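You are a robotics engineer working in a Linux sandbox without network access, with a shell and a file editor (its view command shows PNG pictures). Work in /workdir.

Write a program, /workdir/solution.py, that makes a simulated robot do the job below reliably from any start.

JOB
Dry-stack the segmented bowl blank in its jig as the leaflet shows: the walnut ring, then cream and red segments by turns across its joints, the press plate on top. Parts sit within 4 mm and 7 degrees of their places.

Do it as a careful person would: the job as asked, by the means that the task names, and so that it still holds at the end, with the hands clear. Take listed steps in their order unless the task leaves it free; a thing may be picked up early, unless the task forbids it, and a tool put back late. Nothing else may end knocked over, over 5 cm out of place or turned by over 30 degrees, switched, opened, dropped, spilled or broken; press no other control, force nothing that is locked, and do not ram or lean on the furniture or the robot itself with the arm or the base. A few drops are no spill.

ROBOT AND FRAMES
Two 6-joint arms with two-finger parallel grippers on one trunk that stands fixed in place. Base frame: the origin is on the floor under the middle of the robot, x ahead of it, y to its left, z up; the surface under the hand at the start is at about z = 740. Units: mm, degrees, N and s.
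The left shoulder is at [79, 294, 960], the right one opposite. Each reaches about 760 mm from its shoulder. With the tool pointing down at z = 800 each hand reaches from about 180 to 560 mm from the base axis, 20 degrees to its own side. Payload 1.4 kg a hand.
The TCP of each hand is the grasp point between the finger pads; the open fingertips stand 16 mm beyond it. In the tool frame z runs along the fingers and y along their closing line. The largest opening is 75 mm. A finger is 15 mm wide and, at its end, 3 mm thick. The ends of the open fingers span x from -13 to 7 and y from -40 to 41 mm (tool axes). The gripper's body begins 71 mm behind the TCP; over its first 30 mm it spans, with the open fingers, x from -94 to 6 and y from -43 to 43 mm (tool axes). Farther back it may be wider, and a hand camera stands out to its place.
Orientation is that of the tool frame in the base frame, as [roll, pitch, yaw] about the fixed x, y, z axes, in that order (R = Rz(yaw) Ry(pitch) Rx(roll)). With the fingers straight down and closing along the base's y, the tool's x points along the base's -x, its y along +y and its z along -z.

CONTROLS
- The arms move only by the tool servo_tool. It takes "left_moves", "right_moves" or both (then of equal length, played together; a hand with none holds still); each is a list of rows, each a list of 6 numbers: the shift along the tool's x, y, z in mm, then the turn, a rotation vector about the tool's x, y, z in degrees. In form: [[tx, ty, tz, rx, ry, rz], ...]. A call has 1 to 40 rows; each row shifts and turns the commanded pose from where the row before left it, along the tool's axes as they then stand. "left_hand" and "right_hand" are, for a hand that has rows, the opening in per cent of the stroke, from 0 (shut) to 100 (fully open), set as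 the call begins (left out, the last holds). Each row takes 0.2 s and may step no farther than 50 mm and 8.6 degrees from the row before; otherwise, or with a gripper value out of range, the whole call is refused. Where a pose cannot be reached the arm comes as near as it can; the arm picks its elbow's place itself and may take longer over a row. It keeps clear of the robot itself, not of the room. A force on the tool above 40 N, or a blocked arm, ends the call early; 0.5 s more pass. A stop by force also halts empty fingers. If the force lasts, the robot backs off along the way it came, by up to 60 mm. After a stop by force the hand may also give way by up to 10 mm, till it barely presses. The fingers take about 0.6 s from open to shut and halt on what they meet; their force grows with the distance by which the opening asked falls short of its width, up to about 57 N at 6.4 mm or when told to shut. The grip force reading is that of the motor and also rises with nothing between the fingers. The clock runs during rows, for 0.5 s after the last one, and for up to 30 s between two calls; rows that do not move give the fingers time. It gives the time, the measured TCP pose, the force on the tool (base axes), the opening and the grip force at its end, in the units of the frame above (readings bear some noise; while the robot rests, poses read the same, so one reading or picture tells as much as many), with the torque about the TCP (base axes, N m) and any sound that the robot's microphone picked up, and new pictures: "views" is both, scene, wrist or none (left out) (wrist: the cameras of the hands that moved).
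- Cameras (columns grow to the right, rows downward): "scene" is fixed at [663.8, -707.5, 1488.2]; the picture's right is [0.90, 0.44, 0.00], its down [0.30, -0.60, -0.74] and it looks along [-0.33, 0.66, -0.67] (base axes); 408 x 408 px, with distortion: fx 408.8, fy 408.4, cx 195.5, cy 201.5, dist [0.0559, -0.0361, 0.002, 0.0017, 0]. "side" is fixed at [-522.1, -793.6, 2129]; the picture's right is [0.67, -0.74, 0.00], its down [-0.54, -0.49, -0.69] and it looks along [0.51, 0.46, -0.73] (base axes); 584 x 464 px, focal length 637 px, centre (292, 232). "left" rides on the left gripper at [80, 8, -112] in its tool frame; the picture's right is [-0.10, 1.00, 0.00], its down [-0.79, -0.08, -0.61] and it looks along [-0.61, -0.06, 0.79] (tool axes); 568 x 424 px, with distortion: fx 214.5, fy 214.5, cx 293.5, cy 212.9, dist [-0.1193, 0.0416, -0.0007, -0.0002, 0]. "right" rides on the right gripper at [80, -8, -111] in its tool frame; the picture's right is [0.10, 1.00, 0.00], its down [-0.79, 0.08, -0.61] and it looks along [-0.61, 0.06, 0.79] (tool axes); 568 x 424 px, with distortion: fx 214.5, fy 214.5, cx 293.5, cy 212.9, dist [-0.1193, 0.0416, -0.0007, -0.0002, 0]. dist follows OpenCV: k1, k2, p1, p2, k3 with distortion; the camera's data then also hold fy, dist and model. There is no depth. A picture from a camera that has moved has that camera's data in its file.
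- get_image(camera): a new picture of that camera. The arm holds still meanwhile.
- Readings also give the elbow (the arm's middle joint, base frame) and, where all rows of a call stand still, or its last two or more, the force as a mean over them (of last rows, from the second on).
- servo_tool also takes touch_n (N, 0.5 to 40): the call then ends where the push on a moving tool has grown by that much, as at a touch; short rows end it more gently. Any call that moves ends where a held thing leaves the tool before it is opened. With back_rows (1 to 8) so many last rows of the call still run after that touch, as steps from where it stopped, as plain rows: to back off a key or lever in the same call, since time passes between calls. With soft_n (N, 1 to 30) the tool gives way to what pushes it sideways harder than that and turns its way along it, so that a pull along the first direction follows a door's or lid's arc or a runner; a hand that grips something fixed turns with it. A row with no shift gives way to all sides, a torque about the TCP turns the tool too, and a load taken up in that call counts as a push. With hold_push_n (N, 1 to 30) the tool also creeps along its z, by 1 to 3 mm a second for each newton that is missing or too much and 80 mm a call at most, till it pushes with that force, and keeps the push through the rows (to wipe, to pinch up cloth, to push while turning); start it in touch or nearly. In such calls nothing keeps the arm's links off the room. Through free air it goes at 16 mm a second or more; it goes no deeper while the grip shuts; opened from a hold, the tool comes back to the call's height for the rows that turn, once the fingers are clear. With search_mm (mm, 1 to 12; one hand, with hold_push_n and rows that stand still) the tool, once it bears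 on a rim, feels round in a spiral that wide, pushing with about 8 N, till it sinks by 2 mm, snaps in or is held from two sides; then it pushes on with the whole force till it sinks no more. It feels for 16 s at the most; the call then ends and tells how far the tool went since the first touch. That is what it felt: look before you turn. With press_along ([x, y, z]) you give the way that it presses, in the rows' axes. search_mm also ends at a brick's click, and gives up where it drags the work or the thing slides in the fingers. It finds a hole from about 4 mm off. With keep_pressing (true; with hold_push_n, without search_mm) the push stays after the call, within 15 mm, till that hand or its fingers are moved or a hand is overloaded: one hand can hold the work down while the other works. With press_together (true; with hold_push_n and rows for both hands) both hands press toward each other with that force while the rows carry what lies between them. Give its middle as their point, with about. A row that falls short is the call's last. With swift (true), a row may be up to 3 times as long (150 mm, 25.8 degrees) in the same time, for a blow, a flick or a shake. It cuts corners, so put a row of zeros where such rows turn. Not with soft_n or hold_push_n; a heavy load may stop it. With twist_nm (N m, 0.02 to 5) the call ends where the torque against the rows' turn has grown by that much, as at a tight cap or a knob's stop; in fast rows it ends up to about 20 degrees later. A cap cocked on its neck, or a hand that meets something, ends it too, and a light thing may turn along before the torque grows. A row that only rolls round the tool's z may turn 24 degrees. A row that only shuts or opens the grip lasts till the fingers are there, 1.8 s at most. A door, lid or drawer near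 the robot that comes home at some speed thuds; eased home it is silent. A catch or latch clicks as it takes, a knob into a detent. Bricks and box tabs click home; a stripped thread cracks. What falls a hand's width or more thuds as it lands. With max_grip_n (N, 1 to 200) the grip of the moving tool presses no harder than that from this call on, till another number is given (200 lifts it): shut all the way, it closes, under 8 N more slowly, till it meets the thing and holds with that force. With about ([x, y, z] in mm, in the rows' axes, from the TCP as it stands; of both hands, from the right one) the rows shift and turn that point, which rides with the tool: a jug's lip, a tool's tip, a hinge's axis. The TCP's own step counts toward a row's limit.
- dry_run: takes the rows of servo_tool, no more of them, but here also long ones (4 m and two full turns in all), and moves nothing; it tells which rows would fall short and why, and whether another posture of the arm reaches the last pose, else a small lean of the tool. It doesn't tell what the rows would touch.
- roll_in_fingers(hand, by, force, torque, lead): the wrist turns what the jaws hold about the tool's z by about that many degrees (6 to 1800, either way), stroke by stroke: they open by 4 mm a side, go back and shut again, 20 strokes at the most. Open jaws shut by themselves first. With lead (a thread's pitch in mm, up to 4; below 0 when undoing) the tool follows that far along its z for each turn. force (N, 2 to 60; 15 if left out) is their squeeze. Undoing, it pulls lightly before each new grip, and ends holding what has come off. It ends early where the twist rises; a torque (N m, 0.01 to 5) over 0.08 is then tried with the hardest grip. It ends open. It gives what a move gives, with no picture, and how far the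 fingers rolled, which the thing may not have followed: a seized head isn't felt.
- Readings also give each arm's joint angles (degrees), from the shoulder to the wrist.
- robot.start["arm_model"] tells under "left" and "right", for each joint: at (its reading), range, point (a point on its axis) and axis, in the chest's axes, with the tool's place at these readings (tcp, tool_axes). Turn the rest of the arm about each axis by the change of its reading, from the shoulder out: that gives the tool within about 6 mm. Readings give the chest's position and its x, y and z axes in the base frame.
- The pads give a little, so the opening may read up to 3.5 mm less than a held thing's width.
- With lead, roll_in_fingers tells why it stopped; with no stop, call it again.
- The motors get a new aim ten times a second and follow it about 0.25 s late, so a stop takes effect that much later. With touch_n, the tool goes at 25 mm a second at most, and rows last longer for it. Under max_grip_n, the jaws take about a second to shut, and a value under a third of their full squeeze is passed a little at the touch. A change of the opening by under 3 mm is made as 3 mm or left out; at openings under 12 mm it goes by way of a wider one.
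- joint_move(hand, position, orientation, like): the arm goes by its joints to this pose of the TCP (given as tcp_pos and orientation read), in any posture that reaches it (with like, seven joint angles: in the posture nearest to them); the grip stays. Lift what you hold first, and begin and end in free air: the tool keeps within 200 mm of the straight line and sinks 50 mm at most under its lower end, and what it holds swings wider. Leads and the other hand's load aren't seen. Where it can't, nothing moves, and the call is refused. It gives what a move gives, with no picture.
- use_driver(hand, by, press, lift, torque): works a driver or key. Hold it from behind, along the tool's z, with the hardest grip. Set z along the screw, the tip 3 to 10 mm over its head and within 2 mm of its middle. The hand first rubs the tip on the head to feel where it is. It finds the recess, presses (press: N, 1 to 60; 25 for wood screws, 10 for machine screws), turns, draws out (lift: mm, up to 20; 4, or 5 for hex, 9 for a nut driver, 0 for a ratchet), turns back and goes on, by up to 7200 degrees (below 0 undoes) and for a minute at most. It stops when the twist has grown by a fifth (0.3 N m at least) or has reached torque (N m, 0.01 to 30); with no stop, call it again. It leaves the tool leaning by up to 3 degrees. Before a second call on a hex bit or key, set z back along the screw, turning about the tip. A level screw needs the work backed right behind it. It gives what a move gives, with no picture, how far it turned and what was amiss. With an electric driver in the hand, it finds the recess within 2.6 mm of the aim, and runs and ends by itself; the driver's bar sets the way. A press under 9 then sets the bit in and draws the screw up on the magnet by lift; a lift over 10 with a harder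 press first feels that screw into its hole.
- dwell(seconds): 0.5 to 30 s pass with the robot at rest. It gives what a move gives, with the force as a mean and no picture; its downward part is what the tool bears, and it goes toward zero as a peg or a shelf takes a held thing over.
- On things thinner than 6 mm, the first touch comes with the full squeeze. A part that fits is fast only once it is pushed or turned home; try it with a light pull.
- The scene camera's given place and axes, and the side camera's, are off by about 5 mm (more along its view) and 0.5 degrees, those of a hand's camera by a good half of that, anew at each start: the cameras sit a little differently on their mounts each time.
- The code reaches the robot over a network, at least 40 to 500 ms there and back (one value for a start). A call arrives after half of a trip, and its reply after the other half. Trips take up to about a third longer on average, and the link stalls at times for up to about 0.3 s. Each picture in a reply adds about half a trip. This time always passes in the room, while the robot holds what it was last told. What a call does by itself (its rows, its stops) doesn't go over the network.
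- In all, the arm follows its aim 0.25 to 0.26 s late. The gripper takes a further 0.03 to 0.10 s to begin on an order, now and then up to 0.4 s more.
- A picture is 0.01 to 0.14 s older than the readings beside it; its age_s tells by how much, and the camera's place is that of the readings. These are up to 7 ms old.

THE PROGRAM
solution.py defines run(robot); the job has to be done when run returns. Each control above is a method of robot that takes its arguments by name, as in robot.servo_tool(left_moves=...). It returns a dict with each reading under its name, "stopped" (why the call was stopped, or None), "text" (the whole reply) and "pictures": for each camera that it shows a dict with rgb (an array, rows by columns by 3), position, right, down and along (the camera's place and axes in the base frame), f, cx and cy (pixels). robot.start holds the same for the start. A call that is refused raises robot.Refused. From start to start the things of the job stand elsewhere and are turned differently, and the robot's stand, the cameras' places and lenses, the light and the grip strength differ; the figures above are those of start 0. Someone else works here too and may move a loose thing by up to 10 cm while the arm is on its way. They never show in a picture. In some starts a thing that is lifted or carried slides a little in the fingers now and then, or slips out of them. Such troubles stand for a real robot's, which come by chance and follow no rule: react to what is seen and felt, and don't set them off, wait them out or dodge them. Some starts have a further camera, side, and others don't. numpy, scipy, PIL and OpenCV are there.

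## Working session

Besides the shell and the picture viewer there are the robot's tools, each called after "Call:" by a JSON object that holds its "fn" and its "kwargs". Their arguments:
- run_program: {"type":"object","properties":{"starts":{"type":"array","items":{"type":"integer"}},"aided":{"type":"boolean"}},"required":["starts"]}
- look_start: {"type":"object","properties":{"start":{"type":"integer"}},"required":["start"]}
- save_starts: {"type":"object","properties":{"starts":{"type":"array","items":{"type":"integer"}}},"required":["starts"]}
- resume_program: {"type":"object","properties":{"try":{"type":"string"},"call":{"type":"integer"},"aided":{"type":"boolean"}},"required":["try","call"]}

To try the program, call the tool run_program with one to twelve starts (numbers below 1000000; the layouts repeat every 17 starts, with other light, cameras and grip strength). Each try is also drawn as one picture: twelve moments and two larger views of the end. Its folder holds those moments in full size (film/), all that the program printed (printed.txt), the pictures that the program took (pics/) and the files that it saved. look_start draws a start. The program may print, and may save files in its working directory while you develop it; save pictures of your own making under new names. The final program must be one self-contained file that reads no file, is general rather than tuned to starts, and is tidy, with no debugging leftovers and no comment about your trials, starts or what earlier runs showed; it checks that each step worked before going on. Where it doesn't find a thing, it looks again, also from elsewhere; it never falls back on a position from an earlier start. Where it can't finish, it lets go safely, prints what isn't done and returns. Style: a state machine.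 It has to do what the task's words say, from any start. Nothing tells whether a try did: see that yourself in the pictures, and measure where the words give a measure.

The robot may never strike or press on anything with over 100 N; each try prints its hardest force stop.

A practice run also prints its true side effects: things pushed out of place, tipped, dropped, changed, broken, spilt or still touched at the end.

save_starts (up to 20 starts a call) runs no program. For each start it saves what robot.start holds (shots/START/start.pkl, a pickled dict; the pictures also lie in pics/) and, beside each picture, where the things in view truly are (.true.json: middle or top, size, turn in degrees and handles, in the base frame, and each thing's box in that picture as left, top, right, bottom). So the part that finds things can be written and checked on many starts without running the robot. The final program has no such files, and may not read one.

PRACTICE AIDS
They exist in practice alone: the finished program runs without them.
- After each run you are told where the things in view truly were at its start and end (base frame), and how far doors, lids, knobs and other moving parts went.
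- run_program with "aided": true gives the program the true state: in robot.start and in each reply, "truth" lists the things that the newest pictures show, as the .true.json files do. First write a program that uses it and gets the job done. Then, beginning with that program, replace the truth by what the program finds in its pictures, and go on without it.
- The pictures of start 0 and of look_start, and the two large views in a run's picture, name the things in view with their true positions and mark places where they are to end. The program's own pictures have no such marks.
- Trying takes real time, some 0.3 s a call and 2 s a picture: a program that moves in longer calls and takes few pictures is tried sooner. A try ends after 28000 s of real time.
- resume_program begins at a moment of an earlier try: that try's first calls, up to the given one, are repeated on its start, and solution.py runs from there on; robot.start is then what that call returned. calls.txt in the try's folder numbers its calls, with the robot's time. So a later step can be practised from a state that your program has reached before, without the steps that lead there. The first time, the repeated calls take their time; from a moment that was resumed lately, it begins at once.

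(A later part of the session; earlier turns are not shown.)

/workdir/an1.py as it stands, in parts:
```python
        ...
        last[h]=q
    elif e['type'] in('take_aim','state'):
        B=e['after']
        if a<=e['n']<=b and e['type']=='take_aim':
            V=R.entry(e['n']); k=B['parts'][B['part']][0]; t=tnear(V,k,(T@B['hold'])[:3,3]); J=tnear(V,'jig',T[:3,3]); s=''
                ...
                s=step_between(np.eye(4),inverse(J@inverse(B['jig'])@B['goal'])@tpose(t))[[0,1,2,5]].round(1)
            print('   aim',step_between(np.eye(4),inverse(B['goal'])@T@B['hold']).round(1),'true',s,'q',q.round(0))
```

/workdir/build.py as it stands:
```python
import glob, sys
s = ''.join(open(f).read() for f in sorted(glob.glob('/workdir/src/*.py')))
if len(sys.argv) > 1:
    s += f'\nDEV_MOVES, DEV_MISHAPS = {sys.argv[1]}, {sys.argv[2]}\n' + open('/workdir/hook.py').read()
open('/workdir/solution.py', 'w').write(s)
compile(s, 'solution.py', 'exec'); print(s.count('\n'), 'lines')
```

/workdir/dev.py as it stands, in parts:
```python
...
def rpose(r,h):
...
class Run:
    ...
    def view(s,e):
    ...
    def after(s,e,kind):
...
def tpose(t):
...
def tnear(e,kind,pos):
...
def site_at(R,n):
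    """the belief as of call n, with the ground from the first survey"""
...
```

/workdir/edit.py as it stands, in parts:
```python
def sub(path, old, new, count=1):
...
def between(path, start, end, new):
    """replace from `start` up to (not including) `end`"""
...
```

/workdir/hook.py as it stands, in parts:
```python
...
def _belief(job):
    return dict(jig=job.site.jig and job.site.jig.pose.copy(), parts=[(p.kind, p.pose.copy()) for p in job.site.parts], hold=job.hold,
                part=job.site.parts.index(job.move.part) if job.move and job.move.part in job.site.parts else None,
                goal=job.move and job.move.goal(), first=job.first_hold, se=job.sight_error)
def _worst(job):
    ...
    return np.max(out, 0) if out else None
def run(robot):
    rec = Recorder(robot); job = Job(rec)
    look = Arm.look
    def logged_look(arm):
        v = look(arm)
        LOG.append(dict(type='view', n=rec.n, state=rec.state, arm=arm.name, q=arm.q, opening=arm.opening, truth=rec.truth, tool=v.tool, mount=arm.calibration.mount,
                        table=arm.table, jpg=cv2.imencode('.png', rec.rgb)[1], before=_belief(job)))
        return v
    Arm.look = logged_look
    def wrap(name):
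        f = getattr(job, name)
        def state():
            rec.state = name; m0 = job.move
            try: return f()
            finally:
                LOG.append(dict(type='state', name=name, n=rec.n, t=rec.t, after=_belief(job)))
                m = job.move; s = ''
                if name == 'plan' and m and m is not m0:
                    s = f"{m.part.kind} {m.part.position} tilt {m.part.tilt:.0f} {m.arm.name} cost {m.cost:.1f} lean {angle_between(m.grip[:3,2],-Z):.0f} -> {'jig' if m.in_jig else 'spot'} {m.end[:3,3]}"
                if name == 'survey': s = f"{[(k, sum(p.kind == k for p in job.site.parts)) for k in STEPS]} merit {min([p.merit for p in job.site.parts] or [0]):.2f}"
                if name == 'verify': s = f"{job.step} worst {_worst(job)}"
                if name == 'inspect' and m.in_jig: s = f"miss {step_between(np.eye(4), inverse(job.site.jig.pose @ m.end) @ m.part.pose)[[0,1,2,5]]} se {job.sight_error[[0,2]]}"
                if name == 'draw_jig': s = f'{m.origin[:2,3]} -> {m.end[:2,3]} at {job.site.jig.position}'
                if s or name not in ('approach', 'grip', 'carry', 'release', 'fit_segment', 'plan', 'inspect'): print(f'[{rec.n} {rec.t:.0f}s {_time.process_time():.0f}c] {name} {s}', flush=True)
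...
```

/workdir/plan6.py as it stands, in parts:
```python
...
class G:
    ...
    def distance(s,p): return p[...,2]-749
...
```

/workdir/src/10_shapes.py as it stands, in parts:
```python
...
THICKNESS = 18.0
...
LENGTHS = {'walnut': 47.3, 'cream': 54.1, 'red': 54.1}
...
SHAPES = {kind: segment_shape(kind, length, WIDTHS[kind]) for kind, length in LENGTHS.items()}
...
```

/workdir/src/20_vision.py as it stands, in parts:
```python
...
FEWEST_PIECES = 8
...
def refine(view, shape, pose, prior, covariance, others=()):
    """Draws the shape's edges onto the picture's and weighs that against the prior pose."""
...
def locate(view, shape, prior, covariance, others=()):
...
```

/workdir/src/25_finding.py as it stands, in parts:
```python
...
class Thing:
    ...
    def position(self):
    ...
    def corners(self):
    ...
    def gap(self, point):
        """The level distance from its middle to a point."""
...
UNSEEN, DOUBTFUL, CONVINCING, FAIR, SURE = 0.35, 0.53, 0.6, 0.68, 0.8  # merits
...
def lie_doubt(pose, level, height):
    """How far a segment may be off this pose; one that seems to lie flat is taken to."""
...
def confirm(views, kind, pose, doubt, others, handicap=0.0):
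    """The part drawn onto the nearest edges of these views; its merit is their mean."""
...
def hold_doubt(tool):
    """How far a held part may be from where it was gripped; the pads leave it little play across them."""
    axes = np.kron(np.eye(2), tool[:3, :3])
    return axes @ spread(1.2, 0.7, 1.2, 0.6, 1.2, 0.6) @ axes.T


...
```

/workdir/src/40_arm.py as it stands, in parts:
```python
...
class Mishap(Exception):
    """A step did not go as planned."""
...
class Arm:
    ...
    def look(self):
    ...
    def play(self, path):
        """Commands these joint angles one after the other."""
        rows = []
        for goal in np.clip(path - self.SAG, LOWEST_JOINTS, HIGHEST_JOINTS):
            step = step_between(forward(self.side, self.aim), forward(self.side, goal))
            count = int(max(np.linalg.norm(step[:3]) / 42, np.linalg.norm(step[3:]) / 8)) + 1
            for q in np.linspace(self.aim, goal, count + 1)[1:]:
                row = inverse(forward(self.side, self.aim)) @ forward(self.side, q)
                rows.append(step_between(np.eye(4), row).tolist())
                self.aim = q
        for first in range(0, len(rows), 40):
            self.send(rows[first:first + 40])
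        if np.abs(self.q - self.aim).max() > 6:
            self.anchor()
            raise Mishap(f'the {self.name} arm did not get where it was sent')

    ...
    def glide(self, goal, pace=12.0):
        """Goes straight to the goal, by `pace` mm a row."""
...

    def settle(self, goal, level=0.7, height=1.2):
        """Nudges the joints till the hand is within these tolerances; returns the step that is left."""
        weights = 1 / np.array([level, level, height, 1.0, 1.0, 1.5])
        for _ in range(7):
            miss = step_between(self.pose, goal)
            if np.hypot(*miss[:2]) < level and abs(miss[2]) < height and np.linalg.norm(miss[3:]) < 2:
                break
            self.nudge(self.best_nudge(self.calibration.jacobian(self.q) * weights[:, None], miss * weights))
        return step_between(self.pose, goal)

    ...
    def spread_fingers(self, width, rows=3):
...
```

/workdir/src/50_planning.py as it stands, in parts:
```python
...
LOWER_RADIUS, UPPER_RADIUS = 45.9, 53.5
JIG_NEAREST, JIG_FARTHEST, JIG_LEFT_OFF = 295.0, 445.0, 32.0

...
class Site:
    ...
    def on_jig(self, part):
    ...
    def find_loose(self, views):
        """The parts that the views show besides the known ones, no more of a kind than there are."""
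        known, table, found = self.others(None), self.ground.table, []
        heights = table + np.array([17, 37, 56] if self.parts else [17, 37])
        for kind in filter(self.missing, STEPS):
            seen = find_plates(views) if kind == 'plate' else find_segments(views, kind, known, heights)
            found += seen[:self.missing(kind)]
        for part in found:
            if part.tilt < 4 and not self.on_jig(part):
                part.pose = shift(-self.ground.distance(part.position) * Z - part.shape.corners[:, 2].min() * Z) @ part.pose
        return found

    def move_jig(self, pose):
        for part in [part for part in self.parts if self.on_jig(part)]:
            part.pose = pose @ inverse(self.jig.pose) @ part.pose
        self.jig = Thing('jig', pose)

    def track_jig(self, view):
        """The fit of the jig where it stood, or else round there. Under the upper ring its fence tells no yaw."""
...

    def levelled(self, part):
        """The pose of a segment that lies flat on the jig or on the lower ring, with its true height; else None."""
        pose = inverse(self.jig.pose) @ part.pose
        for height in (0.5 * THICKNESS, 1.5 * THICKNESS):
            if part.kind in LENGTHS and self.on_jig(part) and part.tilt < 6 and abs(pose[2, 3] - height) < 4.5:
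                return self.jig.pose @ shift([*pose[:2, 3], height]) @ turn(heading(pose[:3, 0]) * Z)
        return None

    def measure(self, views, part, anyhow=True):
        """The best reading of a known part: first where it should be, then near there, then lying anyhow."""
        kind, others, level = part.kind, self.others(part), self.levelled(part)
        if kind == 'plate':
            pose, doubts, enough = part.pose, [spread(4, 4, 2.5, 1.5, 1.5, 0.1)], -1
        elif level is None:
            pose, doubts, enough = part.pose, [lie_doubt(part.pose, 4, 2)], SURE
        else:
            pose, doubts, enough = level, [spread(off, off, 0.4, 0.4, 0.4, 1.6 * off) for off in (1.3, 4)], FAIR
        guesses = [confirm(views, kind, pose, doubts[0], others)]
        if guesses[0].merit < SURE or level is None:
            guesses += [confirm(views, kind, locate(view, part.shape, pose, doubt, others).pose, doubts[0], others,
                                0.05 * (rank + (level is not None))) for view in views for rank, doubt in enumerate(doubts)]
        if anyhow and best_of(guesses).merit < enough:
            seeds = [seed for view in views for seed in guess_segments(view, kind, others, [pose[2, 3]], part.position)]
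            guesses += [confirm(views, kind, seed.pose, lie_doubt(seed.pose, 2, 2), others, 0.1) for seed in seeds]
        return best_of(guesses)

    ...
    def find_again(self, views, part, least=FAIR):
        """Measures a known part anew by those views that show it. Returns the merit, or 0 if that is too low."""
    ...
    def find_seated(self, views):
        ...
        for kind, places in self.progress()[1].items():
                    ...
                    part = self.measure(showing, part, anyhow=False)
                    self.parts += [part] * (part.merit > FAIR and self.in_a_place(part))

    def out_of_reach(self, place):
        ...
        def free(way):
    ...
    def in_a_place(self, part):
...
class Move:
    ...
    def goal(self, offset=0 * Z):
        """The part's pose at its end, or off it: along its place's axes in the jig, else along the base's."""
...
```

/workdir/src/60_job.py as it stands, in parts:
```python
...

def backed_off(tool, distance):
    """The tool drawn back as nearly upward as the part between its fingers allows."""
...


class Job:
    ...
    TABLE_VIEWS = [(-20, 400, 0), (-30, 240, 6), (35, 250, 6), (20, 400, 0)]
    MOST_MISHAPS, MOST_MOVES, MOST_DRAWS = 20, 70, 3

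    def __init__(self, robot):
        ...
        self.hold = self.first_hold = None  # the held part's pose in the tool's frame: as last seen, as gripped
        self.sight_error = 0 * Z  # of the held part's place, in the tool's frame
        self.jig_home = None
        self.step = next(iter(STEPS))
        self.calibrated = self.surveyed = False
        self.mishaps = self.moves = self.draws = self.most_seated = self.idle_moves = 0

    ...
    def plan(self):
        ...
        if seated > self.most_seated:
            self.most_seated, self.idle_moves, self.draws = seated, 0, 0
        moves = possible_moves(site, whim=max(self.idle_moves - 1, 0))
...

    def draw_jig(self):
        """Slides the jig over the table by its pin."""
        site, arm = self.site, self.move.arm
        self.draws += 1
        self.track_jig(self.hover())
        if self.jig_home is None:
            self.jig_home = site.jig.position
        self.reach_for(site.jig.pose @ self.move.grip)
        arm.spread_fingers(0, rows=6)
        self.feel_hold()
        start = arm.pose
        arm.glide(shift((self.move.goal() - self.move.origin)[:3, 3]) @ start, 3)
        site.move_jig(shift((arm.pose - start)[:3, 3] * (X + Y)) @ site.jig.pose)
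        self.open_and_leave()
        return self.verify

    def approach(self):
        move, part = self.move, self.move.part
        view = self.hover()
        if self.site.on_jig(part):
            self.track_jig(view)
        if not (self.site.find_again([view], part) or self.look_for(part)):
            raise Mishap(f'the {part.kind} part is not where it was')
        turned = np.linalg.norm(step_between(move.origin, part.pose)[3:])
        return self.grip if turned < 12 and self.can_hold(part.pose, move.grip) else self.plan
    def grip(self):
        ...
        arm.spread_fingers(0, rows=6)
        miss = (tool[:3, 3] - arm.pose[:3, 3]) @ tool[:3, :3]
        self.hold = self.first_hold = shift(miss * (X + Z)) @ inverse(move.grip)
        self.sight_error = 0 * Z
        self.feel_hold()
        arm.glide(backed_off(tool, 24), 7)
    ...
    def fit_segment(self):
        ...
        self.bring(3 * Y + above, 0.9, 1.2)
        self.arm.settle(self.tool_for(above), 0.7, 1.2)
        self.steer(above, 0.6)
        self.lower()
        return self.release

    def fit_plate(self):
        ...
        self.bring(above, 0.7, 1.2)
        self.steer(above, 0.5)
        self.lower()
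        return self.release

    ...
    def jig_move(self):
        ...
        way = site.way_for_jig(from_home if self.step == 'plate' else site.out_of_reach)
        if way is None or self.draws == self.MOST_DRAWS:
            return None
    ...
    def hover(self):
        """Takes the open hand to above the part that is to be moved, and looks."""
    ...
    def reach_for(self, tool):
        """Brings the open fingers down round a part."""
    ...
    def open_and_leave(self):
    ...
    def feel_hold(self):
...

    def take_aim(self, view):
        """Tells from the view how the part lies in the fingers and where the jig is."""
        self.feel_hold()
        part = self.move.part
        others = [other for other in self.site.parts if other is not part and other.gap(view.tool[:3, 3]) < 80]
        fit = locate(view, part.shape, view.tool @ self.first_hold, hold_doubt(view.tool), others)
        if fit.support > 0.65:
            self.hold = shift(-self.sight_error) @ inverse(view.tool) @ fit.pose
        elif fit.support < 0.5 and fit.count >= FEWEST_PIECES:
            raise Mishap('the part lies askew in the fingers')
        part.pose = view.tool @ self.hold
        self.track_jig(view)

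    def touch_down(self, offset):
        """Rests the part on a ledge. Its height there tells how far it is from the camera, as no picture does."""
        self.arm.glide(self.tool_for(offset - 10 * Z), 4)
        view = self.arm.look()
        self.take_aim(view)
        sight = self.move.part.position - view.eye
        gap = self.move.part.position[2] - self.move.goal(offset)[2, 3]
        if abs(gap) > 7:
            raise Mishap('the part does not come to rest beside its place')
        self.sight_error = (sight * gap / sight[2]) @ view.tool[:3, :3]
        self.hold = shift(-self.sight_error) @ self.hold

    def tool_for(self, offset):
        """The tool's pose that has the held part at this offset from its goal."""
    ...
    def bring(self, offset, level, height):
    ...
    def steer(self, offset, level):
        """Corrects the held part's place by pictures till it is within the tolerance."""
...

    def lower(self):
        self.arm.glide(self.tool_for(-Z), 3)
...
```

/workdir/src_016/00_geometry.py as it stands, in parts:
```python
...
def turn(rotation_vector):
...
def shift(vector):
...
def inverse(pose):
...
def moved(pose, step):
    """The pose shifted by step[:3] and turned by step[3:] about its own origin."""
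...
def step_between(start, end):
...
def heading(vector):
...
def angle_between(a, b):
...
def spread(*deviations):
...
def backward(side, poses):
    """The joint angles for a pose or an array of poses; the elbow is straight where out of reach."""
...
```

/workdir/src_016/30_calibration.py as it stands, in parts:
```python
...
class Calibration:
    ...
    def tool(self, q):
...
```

```bash
cd /workdir && cat > aim1.py <<'EOF'
from dev import *
import os
rows=[]
for name in sorted(os.listdir('runs')):
    if name[:3] not in sys.argv[1:] or not os.path.exists(f'runs/{name}/log.pkl'): continue
    R=Run(name)
    for e in R.views:
        if e['state'] not in('fit_segment',) or not e['truth']: continue
        td=R.after(e,'touch_down'); B=td or R.after(e,'take_aim')
        if not B or B['hold'] is None or B['part'] is None: continue
        T=e['tool']; k=B['parts'][B['part']][0]; P=T@B['hold']; t=tnear(e,k,P[:3,3]); J=tnear(e,'jig',T[:3,3])
        if not(t and J) or np.linalg.norm(t['centre']-P[:3,3])>12: continue
        J=tpose(J); J=J@turn(-45*round(step_between(B['jig'],J)[5]/45)*Z)
        tr=step_between(np.eye(4),inverse(J@inverse(B['jig'])@B['goal'])@tpose(t)); be=step_between(np.eye(4),inverse(B['goal'])@P)
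        raw=step_between(np.eye(4),inverse(B['goal'])@T@shift(B['se'])@B['hold'])
        G=inverse(B['hold']); s=np.sign(G[0,0])
        lean=np.degrees(np.arctan2(G[2,0],abs(G[0,0])))
        d=tr-be; r=tr-raw; rows.append((lean,k=='walnut',bool(td),d[0]*s,d[1],d[2],r[0]*s,r[1],r[2],tr[2],be[3],be[4]*s,int(name[-2:].strip('t')),e['n']))
rows=np.array(rows); np.save('/tmp/aim1.npy',rows)
for td in(1,0):
 for w in(1,0):
  r=rows[(rows[:,2]==td)&(rows[:,1]==w)]
  print('touch' if td else 'later','wal' if w else 'top',len(r),'corrected',r[:,3:6].mean(0).round(1),r[:,3:6].std(0).round(1),'raw',r[:,6:9].mean(0).round(1),r[:,6:9].std(0).round(1),'true z',r[:,9].mean().round(1),r[:,9].std().round(1),'tilt',r[:,10:12].mean(0).round(1),r[:,10:12].std(0).round(1))
print(rows[np.hypot(rows[:,3],rows[:,4])>2.2].round(1))
EOF
python aim1.py 017
```

```text
touch wal 46 corrected [0.3 0.  0.2] [0.6 0.4 0.5] raw [ 1.3 -0.   1.5] [0.8 0.4 0.6] true z 5.6 0.4 tilt [0.1 0.2] [0.2 0.5]
touch top 43 corrected [-0.1  0.1  0.3] [0.8 0.4 0.6] raw [0.9 0.1 1.6] [1.  0.4 1.3] true z 0.5 0.0 tilt [-0.1  0.3] [0.3 0.7]
later wal 105 corrected [ 0.2 -0.1  0.1] [0.7 0.4 0.7] raw [ 1.1 -0.1  1.5] [0.8 0.4 0.9] true z 8.9 1.2 tilt [-0.5 -0.1] [0.7 0.5]
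later top 99 corrected [-0.2  0.1 -0.1] [0.9 0.5 0.7] raw [0.9 0.1 1.3] [0.9 0.5 1. ] true z 3.9 1.2 tilt [-0.4  0.1] [0.7 0.7]
[[  -7.     0.     0.    -3.2   -0.1   -1.5   -0.5    0.1    1.4    4.5   -0.9    3.7   13.   618. ]
 [  -7.     0.     0.    -2.5    0.1   -0.9    0.1    0.2    2.2    2.5    0.4    0.2   13.   622. ]
 [  -8.8    0.     0.    -1.6   -2.    -0.6    0.7   -1.8    1.9    3.5   -0.4    0.2   16.  1138. ]]
```

```bash
cd /workdir && sed -i "s/elif e\['type'\] in('take_aim','state'):/elif e['type'] in('take_aim','state','touch_down'):/; s/and e\['type'\]=='take_aim':/and e['type']!='state':/; s/print('   aim',/print('   '+e['type'][:5],/" an1.py && python an1.py 017_start13 598 636 | sed 's/  */ /g'
```

```text
598 grip 7 [ 463. -413.2 780.4] dq [ 0.1 -2.3 -1.6 4.5 0.4 0. ] Fz -1 
599 carry 9 [-97.9 430.8 46.7 0.1 2.3 -58.1] dq [-0. -6.7 -6.2 12.9 -0.1 0. ] Fz -1 
600 carry 24 [-0.4 1. 48.1 -0.2 0.1 -0.1] dq [ 55.8 24.9 -45.4 21.6 -2. -2.1] Fz -2 
 take_ [-1.9 -1.1 47.9 -0.2 -2.5 0. ] true [ 0.4 -0.5 51.5 -0.5] q [39. 60. 41. 71. 97. 49.]
602 fit_s 6 [ 0.7 12. 19. 0. -0.2 0. ] dq [ 0. -5.7 17.4 -13.1 1.9 -0.2] Fz -1 
603 fit_s 2 [ 0.4 11. 22. -0.1 0.1 0.2] dq [ 0.1 -0.3 -0. 0. 0.1 -0.1] Fz 0 
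604 fit_s 12 [-0. 10.5 -2.9 -0.2 0.2 0.1] dq [ 0. 1.6 2.9 -4.5 0. 0.1] Fz 1 
 take_ [-0.5 10.6 -2.8 -0.6 2.6 -0. ] true [ 2.3 11. 0.5 -0.5] q [39. 56. 62. 54. 99. 49.]
 touch [ 2.4 10.8 0. -0.6 2.6 -0. ] true [ 2.3 11. 0.5 -0.5] q [39. 56. 62. 54. 99. 49.]
606 fit_s 5 [ 0.1 11.3 5.4 -0.1 0.1 0. ] dq [-0.8 2.6 -6.2 5.5 -1.7 -0.7] Fz -1 
607 fit_s 2 [-0. 11.6 5.5 -0.1 0.2 0.3] dq [ 0. -0. 0. -0. 0.1 -0.3] Fz 0 
608 fit_s 2 [ 0.4 11.4 5.6 -0.1 0.2 0.6] dq [ 0.1 -0.1 0.1 -0.1 -0. -0.2] Fz 0 
609 fit_s 2 [ 0.4 11.3 5.6 -0.1 0.3 0.5] dq [ 0. -0.1 0.1 -0.1 0.1 0.1] Fz 0 
610 fit_s 2 [ 0. 11.6 5.6 0. 0.4 0.5] dq [-0. 0. -0. 0. 0.1 0. ] Fz -1 
611 fit_s 2 [-0.2 11.8 5.6 0.1 0.5 0.5] dq [ 0. 0. -0. 0. 0.1 0. ] Fz -1 
612 fit_s 2 [ 0. 11.6 5.6 0.1 0.5 0.5] dq [ 0. -0. 0. -0. 0. 0.] Fz -1 
613 fit_s 2 [-0.7 12. 5.7 0.2 0.6 0.5] dq [-0. 0. -0.1 0.1 0.1 -0. ] Fz -1 
 take_ [-0.6 12.2 5. 0.4 -0.1 0.4] true [-1. 12.4 5.5 0.5] q [39. 58. 56. 59. 98. 48.]
615 fit_s 6 [0.9 3.2 4.9 0. 0. 0.1] dq [ 0.7 1.4 -2.7 1.1 -0. 1.1] Fz 2 
616 fit_s 2 [-0.6 2.9 3.9 -0.1 0.3 0. ] dq [-0.1 0. 0.1 -0.5 0.2 0. ] Fz -1 
617 fit_s 2 [ 0.3 -0.6 4.1 -1.1 -0.1 0. ] dq [ 0. -0. 0. -0.5 -0.9 0.1] Fz -1 
 take_ [ 3.8 -1.4 6. -0.9 3.7 0.4] true [ 0.5 -1.5 4.5 -0.5] q [39. 60. 53. 59. 97. 49.]
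619 fit_s 5 [-0.1 -0.9 5.6 -0. 0.2 0.2] dq [ -1.1 5.8 -11. 8.1 -2.2 -0.7] Fz 0 
620 fit_s 2 [-1. -0.4 7.9 0.1 0.4 0.2] dq [-0. -0.1 -0.4 0.4 0.2 -0.1] Fz -1 
621 fit_s 2 [ 0.4 -0. 3.5 0.5 0.1 -0.2] dq [ 0.1 0.6 -0.1 0.1 0.1 0.5] Fz 0 
 take_ [-0.5 0.8 3.4 0.4 0.2 -0.2] true [-3. 0.9 2.5 -0.5] q [38. 66. 41. 68. 96. 49.]
623 fit_s 2 [ 0.2 0. 3.5 0.1 -0.1 -0.5] dq [-0. -0. 0.1 -0. -0.4 0.3] Fz -1 
624 fit_s 5 [-0.6 -1.4 2.9 -0.2 0.2 -0.2] dq [ 0.1 -0. 0.2 -0.6 0. -0.3] Fz 1 
625 fit_s 2 [-0.5 -1.3 3. -0.1 0.2 0.2] dq [ 0. 0.1 -0.3 0.2 0. -0.4] Fz 1 
626 fit_s 2 [-0.9 -1.2 2.9 -0. 0.1 0.2] dq [-0. 0.4 -0.8 0.5 -0. -0. ] Fz 0 
627 fit_s 2 [-1. -1.3 3.1 -0. 0.1 0.2] dq [-0. 0. -0.1 0.1 -0. -0. ] Fz 1 
628 fit_s 2 [-0.8 -1.3 3.1 -0. 0.1 0.2] dq [ 0. -0. 0.1 -0. 0. 0. ] Fz 1 
629 fit_s 2 [-0.8 -1.4 3. -0. 0.1 0.3] dq [ 0. 0. -0.1 0. -0. -0.1] Fz 1 
630 fit_s 2 [-0.8 -1.3 3. -0. 0.2 0.3] dq [ 0. -0.2 0.3 -0.2 0.1 0. ] Fz 1 
631 fit_s 2 [-1.4 -0.9 3.1 -0. 0.2 0.5] dq [-0.1 0.1 -0.1 0. -0. -0.3] Fz 1 
632 carry 7 [ 416. -148.7 94.3 0.4 -1.3 58.4] dq [ -0.1 0.7 -12. 10.6 -0. -0. ] Fz -1 
633 carry 25 [-1.2 -2.3 88.8 0.4 -0. 0.2] dq [-56.4 -28.1 53.3 -25.5 0.4 1.8] Fz 0 
634 set_a 9 [-0.8 -1.2 22.6 0.2 0.1 0.1] dq [ -0. 6.1 5.7 -12. -0. 0.1] Fz -1 
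635 set_a 10 [-0.9 -0.8 3.6 0.1 0.2 0.1] dq [-0. 2.2 1. -3.3 0. -0. ] Fz 3 
636 relea 3 [-2.4 -2.8 3.6 -0.5 0.6 0.2] dq [-0. -0.1 0.2 -0.8 -0.1 -0.1] Fz 1 
```

```bash
cd /workdir && python an1.py 017_start16 958 985 | sed 's/  */ /g'; grep -n "fit_seg\|carry:\|grip:\|approach:" runs/017_start10/printed.txt
```

```text
958 fit_s 2 [ 0.3 11.5 4.1 0.1 0.1 0.1] dq [ 0.1 0.5 -0.2 0. 0.1 -0.1] Fz -1 
 take_ [ 0.4 11.6 5.3 0.6 0.1 0.1] true [-1.2 11.4 4.5 0.5] q [35. 64. 44. 61. 92. 8.]
960 fit_s 6 [-0.7 4.3 5.5 -0. -0.1 -0.1] dq [ 0.5 1.1 -2.2 1.2 -0.6 0.8] Fz 0 
961 fit_s 2 [ 0.6 3.2 7.1 -0.4 -0.4 -0.2] dq [-0. -0.1 -0.2 0.5 -0.4 0.1] Fz 0 
962 fit_s 2 [-0.9 2.9 3.4 -0.4 -0.4 -0.2] dq [ 0. 0.8 -0.8 -0. 0. 0. ] Fz 0 
963 fit_s 2 [ 0. 2.9 5.6 -0.4 -0.6 -0.1] dq [-0. -0.1 -0.3 0.6 -0. -0.1] Fz 0 
964 fit_s 2 [ 0.4 2.3 5.7 -0.3 -0.6 0. ] dq [ 0.1 -0.1 0.2 -0.1 0.1 0. ] Fz 0 
965 fit_s 2 [-0.3 3. 6.1 -0.1 -0.5 -0. ] dq [-0. 0.1 -0.3 0.1 0.2 -0. ] Fz 0 
966 fit_s 2 [ 0. 3. 6. -0.1 -0.6 -0.1] dq [ 0. 0.1 -0.1 0.1 0. 0.1] Fz -2 
967 fit_s 2 [-0.6 3.3 6.2 -0.1 -0.5 -0.1] dq [-0. 0.1 -0.2 0. 0. -0. ] Fz -1 
968 fit_s 2 [-0.9 -0.8 8.6 -1.4 -0.5 -0.7] dq [-0. -0.1 -0.3 0.3 -1.1 0.8] Fz 0 
969 fit_s 2 [ 1. 0.8 2.8 -1. -1.3 -0.5] dq [-0.1 1. -0.6 0.4 0.2 -0.3] Fz -2 
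970 fit_s 2 [ 1.1 0.1 3. -1.2 -1.2 -0.5] dq [ 0. -0.3 0.5 -0.3 -0.2 0. ] Fz -1 
971 fit_s 2 [ 0.8 0.5 3.1 -1.1 -1.2 -0.4] dq [-0. 0.1 -0.2 0.1 0.1 -0.1] Fz 1 
972 fit_s 2 [ 0.3 0.2 3.4 -1.3 -1.1 -0.3] dq [-0. -0. -0. -0.1 -0.2 -0. ] Fz 0 
 take_ [ 0.9 0.4 3. -1.5 -1. -0.5] true [-0.5 -0.3 2.5 -0.5] q [35. 67. 40. 64. 90. 9.]
974 fit_s 2 [-0.3 -0. 4. -1.5 -0.8 -0.7] dq [ 0. 0.1 -0.5 0.2 0.1 0.2] Fz 1 
975 fit_s 5 [-0.5 -0. 2.1 -0.2 0.1 -0.3] dq [ 0.5 -1.5 3.3 -2.6 1.4 -0.1] Fz -1 
976 fit_s 2 [-0.5 0.5 1.5 -0.1 0. -0.2] dq [-0. 0.2 -0.3 0.2 0.1 -0.1] Fz 0 
977 fit_s 2 [-0.7 1. 1.7 -0.3 0. -0.3] dq [-0.1 -0. 0. -0. -0.2 -0. ] Fz -1 
978 fit_s 2 [ 0.7 0.4 2. -0.5 -0.1 -0.2] dq [-0. -0.3 0.4 -0. -0.2 0. ] Fz 0 
979 fit_s 2 [-2.1 0.4 1.9 -0.6 0.4 -0.2] dq [-0. 0.2 -0.4 -0.3 -0. -0.1] Fz 0 
980 fit_s 2 [-1.1 -0. 0.9 -0.6 0.3 -0.2] dq [ 0.1 -0.4 0.9 -0.6 0. 0.1] Fz 0 
981 fit_s 2 [ 0.4 0.1 1.5 -0.5 -0. -0.1] dq [ 0. 0.1 -0.4 0.7 0. -0.1] Fz 1 
982 fit_s 2 [-1. 0.1 4.8 -0.6 0.3 -0.1] dq [-0. -0.1 -0.5 0.3 -0.1 -0. ] Fz 0 
983 carry 7 [ 100.1 89.5 90.2 -0.1 1. -122.3] dq [-0.1 0.1 -9.7 9.5 0. 0. ] Fz -1 
984 carry 31 [ 1.6 1.1 90. 0.4 -0.2 -0.3] dq [ 9.9 -34.2 60.8 -15.6 -9.3 -112.4] Fz 0 
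985 set_a 9 [ 0.8 -2.4 22.1 -0.1 -0.1 -0.2] dq [ 0.1 6.6 6.3 -12.5 0. 0. ] Fz 0 
```

```bash
cd /workdir && cat > drw0.py <<'EOF'
from dev import *
R=Run(sys.argv[1]); a,b=int(sys.argv[2]),int(sys.argv[3]); last=None
for e in R.log:
    if e['type']=='call' and a<=e['n']<=b and 'left_tcp_pos' in e['r']:
        q=backward(1,rpose(e['r'],'left')); T=R.cal['left'].tool(q)
        print(e['n'],len(e['kw'].get('left_moves',[])),T[:3,3].round(1),q.round(1),'tilt',round(angle_between(T[:3,2],-Z),1),'F',np.round(e['r']['left_force']),e['r']['left_gripper_width'])
EOF
python drw0.py 017_start16 58 66; python drw0.py 017_start16 1770 1774;  python drw0.py 017_start10 58 64
```

```text
59 4 [477.9  18.3 845. ] [ 30.2  52.   59.3  65.8  89.  105.2] tilt 0.5 F [-2.  1. -1.] 23.9
60 2 [480.1  17.1 846.1] [ 30.3  52.   59.   65.5  89.1 105.3] tilt 0.1 F [ 5. -3.  1.] 23.9
61 7 [479.4  17.8 821.6] [ 30.2  53.1  62.6  60.8  89.1 105.3] tilt 0.1 F [-6.  4. -1.] 23.9
62 6 [479.9  17.5 823.8] [ 30.2  53.1  62.2  61.2  89.  105.3] tilt 0.2 F [-8.  5.  0.] 9.5
63 25 [453.3  43.2 825.7] [ 29.   38.9  88.   43.6  88.7 104.7] tilt 6.1 F [ 7. -3. -2.] 9.9
64 3 [447.4  46.7 824.8] [ 29.   38.9  88.   45.2  88.7 104.7] tilt 4.4 F [ 6. -3. -2.] 23.9
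65 8 [446.1  46.7 853.3] [ 29.1  36.3  85.5  50.4  88.8 104.8] tilt 4.4 F [ 4. -2.  1.] 23.9
66 3 [445.7  46.3 853.2] [ 29.2  36.2  85.5  50.4  88.9 104.8] tilt 4.4 F [-0.  0. -1.] 74.9
1770 6 [457.7  47.2 821.4] [  39.    46.8   74.2   55.4   88.9 -100.8] tilt 0.2 F [-2.  2. -0.] 9.5
1771 13 [456.4  51.3 821.9] [  38.2   41.1   84.4   45.8   87.6 -103.2] tilt 5.4 F [ 2. -4. -1.] 10.3
1772 3 [452.3  55.9 821.5] [  38.1   41.1   84.4   47.2   87.8 -102.9] tilt 4.0 F [ 3. -4. -2.] 24.3
1773 8 [450.   56.3 848.4] [  38.2   38.5   82.4   51.9   87.7 -103. ] tilt 4.0 F [ 5. -3. -0.] 24.3
1774 3 [449.9  56.2 848.3] [  38.2   38.5   82.4   51.9   87.7 -103. ] tilt 4.0 F [ 0. -0. -0.] 74.5
58 4 [450.7  -2.6 847.6] [ 33.2  50.6  61.4  66.2  89.1 105.6] tilt 0.2 F [ 5. -3.  1.] 24.0
59 7 [451.7  -3.1 823.3] [ 33.2  51.9  64.8  61.3  89.1 105.6] tilt 0.2 F [-3.  2. -0.] 24.0
60 6 [451.3  -2.7 823.8] [ 33.2  51.8  64.7  61.5  89.  105.6] tilt 0.1 F [ 1. -0.  1.] 9.8
61 20 [435.6  14.5 824.8] [ 32.4  40.9  84.7  46.7  88.8 105.2] tilt 5.7 F [ 2. -3. -5.] 10.0
62 3 [429.6  17.6 823.7] [ 32.4  40.9  84.9  48.1  88.8 105.3] tilt 4.2 F [ 2. -1. -2.] 24.3
63 8 [428.7  18.3 851.2] [ 32.4  38.6  82.   53.4  88.8 105.4] tilt 4.0 F [ 2. -2. -0.] 24.1
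64 3 [428.6  18.2 851.2] [ 32.4  38.7  82.   53.4  88.8 105.3] tilt 4.0 F [ 2. -2.  1.] 75.0
```

```bash
cd /workdir && cat > aim2.py <<'EOF'
from dev import *
import os
rows=[]
def sp(tool,*d):
    A=np.kron(np.eye(2),tool[:3,:3]); return A@spread(*d)@A.T
for name in sorted(os.listdir('runs')):
    if name[:3] not in sys.argv[1:] or not os.path.exists(f'runs/{name}/log.pkl'): continue
    R=Run(name); seen=None
    for e in R.views:
        if e['state'] not in('fit_segment',) or not e['truth']: continue
        td=R.after(e,'touch_down'); B=td or R.after(e,'take_aim')
        if not B or B['hold'] is None or B['part'] is None: continue
        if td: seen=shift(B['se'])@B['hold']; continue
        T=e['tool']; k=B['parts'][B['part']][0]; P=T@B['hold']; t=tnear(e,k,P[:3,3]); J=tnear(e,'jig',T[:3,3])
        if not(t and J) or np.linalg.norm(t['centre']-P[:3,3])>12: continue
        J=tpose(J); J=J@turn(-45*round(step_between(B['jig'],J)[5]/45)*Z)
        tr=step_between(np.eye(4),inverse(J@inverse(B['jig'])@B['goal'])@tpose(t)); s=np.sign(inverse(B['hold'])[0,0])
        v=R.view(e); oth=[Thing(*p) for i,p in enumerate(B['parts']) if i!=B['part']]; oth=[o for o in oth if o.gap(T[:3,3])<80]
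        kept=refine(v,SHAPES[k],T@seen,T@seen,sp(T,.25,.25,.25,.2,.2,.2),oth); free=locate(v,SHAPES[k],T@seen,sp(T,1.5,.7,1.5,.6,1.2,.6),oth)
        def err(pose):
            d=tr-step_between(np.eye(4),inverse(B['goal'])@T@shift(-B['se'])@inverse(T)@pose); return [d[0]*s,d[1],d[2]]
        rows.append([*err(T@seen),*err(kept.pose),*err(free.pose),kept.support,free.support,kept.count,int(name[-2:].strip('t')),e['n']])
r=np.array(rows); np.save('/tmp/aim2.npy',r)
for i,n in enumerate(('fixed','kept','free')): print(n,r[:,3*i:3*i+3].mean(0),r[:,3*i:3*i+3].std(0),np.abs(r[:,3*i:3*i+3]).max(0))
print('support kept',np.percentile(r[:,9],[0,2,10,50]),'gain',np.percentile(r[:,10]-r[:,9],[50,90,98,100]))
print(r[(r[:,10]-r[:,9]>.08)|(np.abs(r[:,0])>1.9)].round(2))
EOF
python aim2.py 017
```

```text
fixed [0.12 0.01 0.07] [0.73 0.41 0.61] [1.86 1.44 2.84]
kept [0.1  0.   0.08] [0.73 0.41 0.59] [1.83 1.51 2.41]
free [ 0.09 -0.03  0.06] [0.83 0.46 0.77] [3.41 1.97 3.05]
support kept [0.   0.71 0.87 0.99] gain [0.   0.04 0.15 0.23]
[[  0.25  -0.5    0.39   0.2   -0.47   0.4   -0.26  -0.93  -0.07   0.91   1.     9.    10.   591.  ]
 [ -0.08  -0.46  -0.59  -0.11  -0.52  -0.57  -0.52  -0.94  -1.37   0.82   0.92  14.    10.   689.  ]
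 [ -0.58  -0.08  -0.56  -0.51  -0.05  -0.65   0.84  -0.41   0.57   0.84   0.99  15.    10.   769.  ]
 [ -0.49   0.    -0.42  -0.59  -0.05  -0.38  -0.62  -0.15  -1.14   0.79   0.92  11.    10.   791.  ]
 [ -0.15   0.06  -0.52  -0.13   0.04  -0.46   1.35   1.01   2.66   0.71   0.91  20.    13.   397.  ]
 [  0.14  -0.08  -0.12   0.2   -0.01  -0.14   1.64   0.84   2.42   0.73   0.94  20.    13.   407.  ]
 [ -0.36  -0.69  -0.12  -0.38  -0.69  -0.1    0.77  -0.09   1.53   0.86   0.99  16.    13.   818.  ]
 [ -0.64  -0.91  -0.47  -0.64  -0.81  -0.51   0.17   0.04   0.53   0.77   1.    13.    13.   832.  ]
 [  0.58   0.26   0.18   0.49   0.17   0.26   0.2   -0.16  -0.02   0.83   0.96   9.    15.   335.  ]
 [ -0.43   0.17  -2.09  -0.91   0.2   -1.71  -0.14   0.11  -0.03   0.89   1.    15.     9.   205.  ]
 [  0.05   0.16  -2.1   -0.56   0.22  -1.69  -0.17   0.16  -0.52   0.91   1.    11.     9.   209.  ]
 [ -0.17  -0.03  -2.84  -0.77  -0.01  -2.41  -1.63  -0.87  -3.05   0.85   1.    11.     9.   211.  ]]
```

```bash
cd /workdir && cat > /tmp/e4.py <<'EOF'
from edit import *
sub(P, "                    self.parts += [part] * (part.merit > FAIR and self.in_a_place(part))\n",
       "                    if part.merit > FAIR and self.in_a_place(part):\n                        self.parts.append(part)\n")
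between(P, "    def levelled(self, part):", "        guesses = [confirm(", '''    def levelled(self, part):
        """The pose of a part that lies flat on the ground, the jig or the lower ring, at its true height; else None."""
        if self.on_jig(part):
            floors = self.jig.position[2] + THICKNESS * np.arange(3)
        else:
            floors = [part.position[2] - self.ground.distance(part.position)]
        for height in floors - part.shape.corners[:, 2].min():
            if part.tilt < 6 and abs(part.position[2] - height) < (4.5 if self.on_jig(part) else 6.5):
                return shift([*part.position[:2], height]) @ turn(heading(part.pose[:3, 0]) * Z)
        return None

    def measure(self, views, part, anyhow=True):
        """The best reading of a known part: first where it should be, then near there, then lying anyhow."""
        kind, others, level = part.kind, self.others(part), self.levelled(part)
        pose = part.pose if level is None else level
        stacked = level is not None and self.on_jig(part) and kind in LENGTHS
        if kind == 'plate':
            doubts, enough = [spread(4, 4, 2.5, 1, 1, 0.1)], 0
        elif stacked:
            doubts, enough = [spread(off, off, 0.4, 0.4, 0.4, 1.6 * off) for off in (1.3, 4)], FAIR
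        else:
            doubts, enough = [lie_doubt(pose, 4, 2) if level is None else spread(4, 4, 0.8, 0.3, 0.3, 6)], SURE
''')
sub(P, "if guesses[0].merit < SURE or level is None:", "if guesses[0].merit < SURE or not stacked:")
sub(P, "0.05 * (rank + (level is not None))) for view in views", "0.05 * (rank + stacked)) for view in views")
between(P, "        for part in found:\n            if part.tilt < 4", "    def move_jig(", "        return found\n\n")
sub(P, "JIG_NEAREST, JIG_FARTHEST, JIG_LEFT_OFF = 295.0, 445.0, 32.0", "JIG_NEAREST, JIG_FARTHEST, JIG_LEFT_OFF = 295.0, 447.0, 30.0")
sub(A, "np.abs(self.q - self.aim).max() > 6:", "np.abs(self.q - self.aim).max() > 10:")
EOF
PYTHONPATH=/workdir python /tmp/e4.py; python an1.py 017_start9 196 222 | sed 's/  */ /g'
```

```text
196 grip 6 [211.2 507.3 772.7] dq [-0. -0. -0. 0. -0. -0.] Fz -1 
197 grip 7 [211.1 507.9 796.7] dq [-0.1 -4.1 -1.9 6.1 -0. 0. ] Fz 0 
198 carry 8 [-378.6 1.3 65.5 0.7 -0.2 76.3] dq [ 0.1 -8.2 -5.8 13.8 -0.1 0.1] Fz -1 
199 carry 22 [ 1.3 0.4 65.5 -0. -0.4 0. ] dq [ 83.2 13.5 -17.1 4.1 -0.9 6.9] Fz 0 
 take_ [ 1.8 0.3 64.3 0.1 -0.7 0.3] true [ 0.3 0.3 65.5 1. ] q [ 31. 20. 109. 45. 88. -36.]
201 fit_s 7 [ 0. 11.6 22. 0.2 -0.1 -0.1] dq [-1.3 6. 2.4 -7.9 0.5 -1.8] Fz 0 
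202 fit_s 10 [ 0.3 12. 3.4 0.3 -0.2 -0.1] dq [ 0. 2.3 1.5 -3.9 0. 0. ] Fz 4 
 take_ [ 0.9 11.6 4.4 0.2 -0.4 -0.3] true [-0.5 11.5 5.5 -0. ] q [ 30. 28. 113. 33. 89. -38.]
 touch [ 0.1 11.7 5.7 0.2 -0.4 -0.3] true [-0.5 11.5 5.5 -0. ] q [ 30. 28. 113. 33. 89. -38.]
204 fit_s 4 [ 0. 11.6 8.7 -0.1 -0.2 -0. ] dq [-0.1 -0.1 -0.6 1.1 -0.1 0.2] Fz -1 
 take_ [ 0.2 12. 6.1 0.3 -0.6 0.1] true [ 0.8 12. 5.5 -0. ] q [ 30. 28. 112. 34. 89. -38.]
206 fit_s 6 [ 0.3 2.4 7.8 -0.1 -0. 0.1] dq [ 1.3 -0.7 0.7 0.6 0. 1.3] Fz -2 
207 fit_s 2 [-0.5 -0.5 7.7 -0.8 0.1 0.3] dq [ 0. 0. 0. 0.4 -0.5 0.2] Fz 0 
208 fit_s 2 [ 0.1 0. 9.1 -0.7 -0.1 0.3] dq [-0. -0.2 -0.1 0.1 -0. -0. ] Fz -1 
 take_ [-1.6 0.5 10.1 -0.8 1.3 0.3] true [-0.6 0.7 8.5 1. ] q [ 31. 27. 113. 35. 88. -36.]
210 fit_s 2 [ 0.1 -0.1 9.8 -1. 0.8 0.3] dq [ 0. -0. 0.1 -0.3 -0.5 0. ] Fz 0 
 take_ [-0.6 0.8 10.9 -1.2 0.3 -0.2] true [ 1.3 -0. 7.5 1. ] q [ 31. 27. 113. 35. 88. -36.]
212 fit_s 2 [ 0.1 -0.5 11. -1.5 0.1 0.4] dq [-0. 0. -0.1 0.1 -0.4 0.6] Fz -1 
213 fit_s 2 [-1.4 -1.5 6.2 -1.8 0.7 0.6] dq [ 0. 0.9 0. -0.3 0.1 0.2] Fz -2 
214 fit_s 2 [ 0.6 0.2 10.5 -1.3 0.1 0.5] dq [-0. -0.9 -0. 0. -0. -0.1] Fz 0 
215 fit_s 2 [-0.5 -0.8 8.8 -1.6 0.4 0.5] dq [ 0. 0.4 -0. 0.2 -0. -0. ] Fz -2 
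216 fit_s 7 [ 0.1 0.3 3. -0.1 0.3 0. ] dq [ 0.6 0.1 1.4 -2.5 1.1 0.1] Fz 2 
217 fit_s 2 [-0.3 0.3 2.9 -0.2 0.4 0.1] dq [-0.1 0.1 -0.1 0.1 -0. 0. ] Fz 1 
218 fit_s 2 [-0.3 0.6 2.9 -0.3 0.5 0.1] dq [-0.1 0.1 -0.2 0.2 -0. -0.1] Fz 2 
219 fit_s 2 [-0.2 0.6 2.8 -0.3 0.5 0.2] dq [ 0. 0. -0. -0. 0. 0.1] Fz 1 
220 fit_s 2 [ 0.4 0.6 2.8 -0.4 0.5 0.1] dq [ 0. 0.1 -0.2 0.1 -0.1 -0.1] Fz 4 
221 fit_s 2 [ 0.3 0.4 2.8 -0.4 0.6 0.3] dq [ 0. 0. -0.1 0.1 0.1 0.2] Fz 3 
222 fit_s 2 [-0. 0.7 2.9 -0.4 0.6 0.4] dq [-0.1 -0. -0. 0. 0. 0. ] Fz 3 
```

```bash
cd /workdir && cat > /tmp/e5.py <<'EOF'
from edit import *
sub(F, "spread(1.2, 0.7, 1.2, 0.6, 1.2, 0.6)", "spread(1.2, 0.7, 1.5, 0.5, 0.7, 0.6)")
sub(J, "        self.sight_error = 0 * Z  # of the held part's place, in the tool's frame\n", "        self.touched_down = False\n")
sub(J, "        self.jig_home = None\n", "        self.jig_home, self.draws = None, []\n")
sub(J, "self.mishaps = self.moves = self.draws = self.most_seated", "self.mishaps = self.moves = self.most_seated")
sub(J, "self.most_seated, self.idle_moves, self.draws = seated, 0, 0", "self.most_seated, self.idle_moves = seated, 0")
sub(J, "MOST_MISHAPS, MOST_MOVES, MOST_DRAWS = 20, 70, 3", "MOST_MISHAPS, MOST_MOVES, DRAWS_PER_STEP = 20, 70, 2")
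sub(J, "if way is None or self.draws == self.MOST_DRAWS:", "if way is None or self.draws.count(self.step) == self.DRAWS_PER_STEP:")
between(J, "    def draw_jig(self):", "    def approach(self):", '''    def draw_jig(self):
        """Slides the jig over the table by its pin; the hand is sent farther by as much as it lags."""
        site, move, arm = self.site, self.move, self.move.arm
        self.draws.append(self.step)
        self.track_jig(self.hover())
        if site.jig.gap(move.origin[:3, 3]) > 10:
            return self.plan
        if self.jig_home is None:
            self.jig_home = site.jig.position
        self.reach_for(site.jig.pose @ move.grip)
        arm.spread_fingers(0, rows=6)
        aim, on_pin = arm.pose, (site.jig.pose - arm.pose)[:3, 3]
        for _ in range(3):
            self.feel_hold()
            lag = (move.goal() - site.jig.pose)[:3, 3] * (X + Y)
            if np.linalg.norm(lag) > 6:
                aim = shift(lag) @ aim
                arm.glide(aim, 3)
                site.move_jig(shift((arm.pose[:3, 3] + on_pin - site.jig.position) * (X + Y)) @ site.jig.pose)
        arm.relax()
        self.open_and_leave()
        return self.verify

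''')
sub(J, '''        miss = (tool[:3, 3] - arm.pose[:3, 3]) @ tool[:3, :3]
        self.hold = self.first_hold = shift(miss * (X + Z)) @ inverse(move.grip)
        self.sight_error = 0 * Z
''', '''        miss = step_between(np.eye(4), inverse(arm.pose) @ tool)
        self.hold = self.first_hold = moved(np.eye(4), miss * ALONG_PADS) @ inverse(move.grip)
        self.touched_down = False
''')
sub(J, "def backed_off(", "ALONG_PADS = np.array([1, 0, 1, 0, 1, 0])  # the shifts and the turn that shutting fingers leave as they are\n\n\ndef backed_off(")
sub(J, '''        self.arm.settle(self.tool_for(above), 0.7, 1.2)
        self.steer(above, 0.6)
        self.lower()
''', '''        self.arm.settle(self.tool_for(above), 0.7, 1.5)
        self.lower(above, 0.6)
''')
sub(J, '''        self.steer(above, 0.5)
        self.lower()
''', '''        self.lower(above, 0.5)
''')
between(J, "    def take_aim(self, view):", "    def tool_for(self, offset):", '''    def take_aim(self, view):
        """Tells from the view where the jig is and, till a touch has told it better, how the part is held."""
        self.feel_hold()
        part = self.move.part
        others = [other for other in self.site.parts if other is not part and other.gap(view.tool[:3, 3]) < 80]
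        fit = locate(view, part.shape, view.tool @ self.first_hold, hold_doubt(view.tool), others)
        if fit.support < 0.5 and fit.count >= FEWEST_PIECES:
            raise Mishap('the part lies askew in the fingers')
        if fit.support > 0.65 and not self.touched_down:
            self.hold = inverse(view.tool) @ fit.pose
        part.pose = view.tool @ self.hold
        self.track_jig(view)

    def touch_down(self, offset):
        """Rests the part on a ledge. Its height there tells how far it is from the camera, as no picture does."""
        part = self.move.part
        self.arm.glide(self.tool_for(offset - 10 * Z), 4)
        view = self.arm.look()
        self.take_aim(view)
        sight, gap = part.position - view.eye, part.position[2] - self.move.goal(offset)[2, 3]
        if abs(gap) > 7:
            raise Mishap('the part does not come to rest beside its place')
        self.hold = inverse(view.tool) @ shift(-sight * gap / sight[2]) @ part.pose
        self.touched_down = True

''')
between(J, "    def lower(self):", "\n\ndef run(robot):", '''    def lower(self, above, level):
        """Presses the part lightly into its place, and aims anew if it comes to rest too high or aside."""
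        for attempt in range(3):
            if attempt:
                self.bring(above, level, 1.5)
            self.steer(above, level)
            self.arm.glide(self.tool_for(-6 * Z), 3)
            self.feel_hold()
            miss = step_between(self.tool_for(0 * Z), self.arm.pose)
            if miss[2] < 3.5 + attempt and np.hypot(*miss[:2]) < 1.6 + 0.5 * attempt:
                self.arm.relax()
                return
        raise Mishap('the part does not go down into its place')
''')
sub(A, "    def settle(self, goal", '''    def relax(self):
        """Stops pressing."""
        self.play(self.q[None])

    def settle(self, goal''')
sub('/workdir/hook.py', " se {job.sight_error[[0,2]]}", "")
sub('/workdir/hook.py', ", se=job.sight_error)", ")")
EOF
PYTHONPATH=/workdir python /tmp/e5.py && python build.py 45 8 && cat ver0.py && cat > mea0.py <<'EOF'
# replay of approach measurements against the truth
from dev import *
import os
rows=[]
for name in sorted(os.listdir('runs')):
    if name[:3] not in sys.argv[1:] or not os.path.exists(f'runs/{name}/log.pkl'): continue
    R=Run(name)
    for e in R.views:
        B=e['before']
        if e['state']!='approach' or B['part'] is None or not e['truth']: continue
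        S=site_at(R,e['n']-1); p=S.parts[B['part']]
        if p.kind=='plate' or S.on_jig(p): continue
        t=tnear(e,p.kind,p.position)
        if not t or np.linalg.norm(t['centre']-p.position)>12: continue
        v=R.view(e); m=S.find_again([v],p)
        old=next(x['after'] for x in R.log if x['type']=='state' and x['n']>=e['n'])
        o=old['parts'][old['part']][1] if old['part'] is not None else p.pose
        rows.append([m,*(p.position-t['centre']),p.tilt,*(o[:3,3]-t['centre']),angle_between(o[:3,2],Z),t['tilt'],int(name[-2:].strip('t')),e['n']])
r=np.array(rows); f=r[r[:,9]<3]
print(len(r),'merit',np.percentile(r[:,0],[0,5,50]),'new',f[:,1:5].mean(0),f[:,1:5].std(0),'old',f[:,5:9].mean(0),f[:,5:9].std(0))
print(r[(r[:,0]<.75)|(np.abs(r[:,3])>2.5)].round(1))
EOF
python mea0.py 017
```

```text
2093 lines
from dev import *
# replay a verify: merit of each shown part against the truth
def replay(R,n,draw=False):
    st=next(e for e in R.log if e['type']=='state' and e['name']=='verify' and e['n']==n)
    E=[e for e in R.views if e['state']=='verify' and e['n']<=n][-3:]
    S=site_of(E[0]['before']); V=[R.view(e) for e in E]; F=[S.track_jig(v) for v in V]
    if not all(F): print('jig lost'); return []
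    for v,f in zip(V,F): v.correct(S.jig.pose@inverse(f.pose))
    J=tnear(E[0],'jig',S.jig.position); ims=[]; out=[]
    Jt=tpose(J); Jt=Jt@turn(45*round(step_between(Jt,S.jig.pose)[5]/45)*Z)
    for p in sorted(S.parts,key=lambda p:-p.position[2]):
        vs=[v for v in V if S.shows(v,p)]
        if not vs: continue
        f=S.measure(vs,p); rel=inverse(S.jig.pose)@f.pose; t=tnear(E[0],p.kind,(Jt@rel)[:3,3])
        err=(inverse(Jt)@tpose(t))[:2,3]-rel[:2,3] if t else np.zeros(2)
        each=[confirm([v],p.kind,f.pose,spread(1,1,.4,.4,.4,2),S.others(p)).merit for v in vs]
        out.append((p.kind,f.merit,np.hypot(*err)))
        if draw: print(p.kind,rel[:3,3].round(1),'merit %.2f'%f.merit,np.round(each,2),[Outline(v,p.shape,f.pose,S.others(p)).count for v in vs],'err',err.round(1))
        if f.merit>DOUBTFUL: p.pose=f.pose
    if draw:
        for v in V: ims.append(overlay(v,[(p.shape,p.pose,(0,255,0),S.others(p)) for p in S.parts if S.shows(v,p)],4,(v.project(S.jig.position[None]+9*Z)[0],65),0.7))
    return ims if draw else out
if __name__=='__main__':
    rows=[np.hstack(replay(Run(a.split(':')[0]),int(a.split(':')[1]),True)) for a in sys.argv[1:]]
    cv2.imwrite('v/show.png',np.vstack(rows))
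103 merit [0.   0.85 0.97] new [ 0.04  0.02 -0.48  0.17] [0.94 1.28 0.84 0.11] old [ 0.18  0.13 -0.88  0.86] [0.93 1.44 1.49 0.52]
[[  0.    0.6   2.2   0.2  26.1   1.5  -0.3  -0.5  24.2  25.   10.  656. ]
 [  0.   -1.6   2.   -0.6   0.6   0.3   0.7  -0.1   0.3   0.   15.  484. ]
 [  0.   -2.   -1.1  -0.6   0.4  -0.8   0.2  -1.4   0.7   0.   15.  643. ]
 [  0.   -2.   -1.1  -0.6   0.4  -0.8   0.2  -1.4   0.7   0.   15.  645. ]]
```

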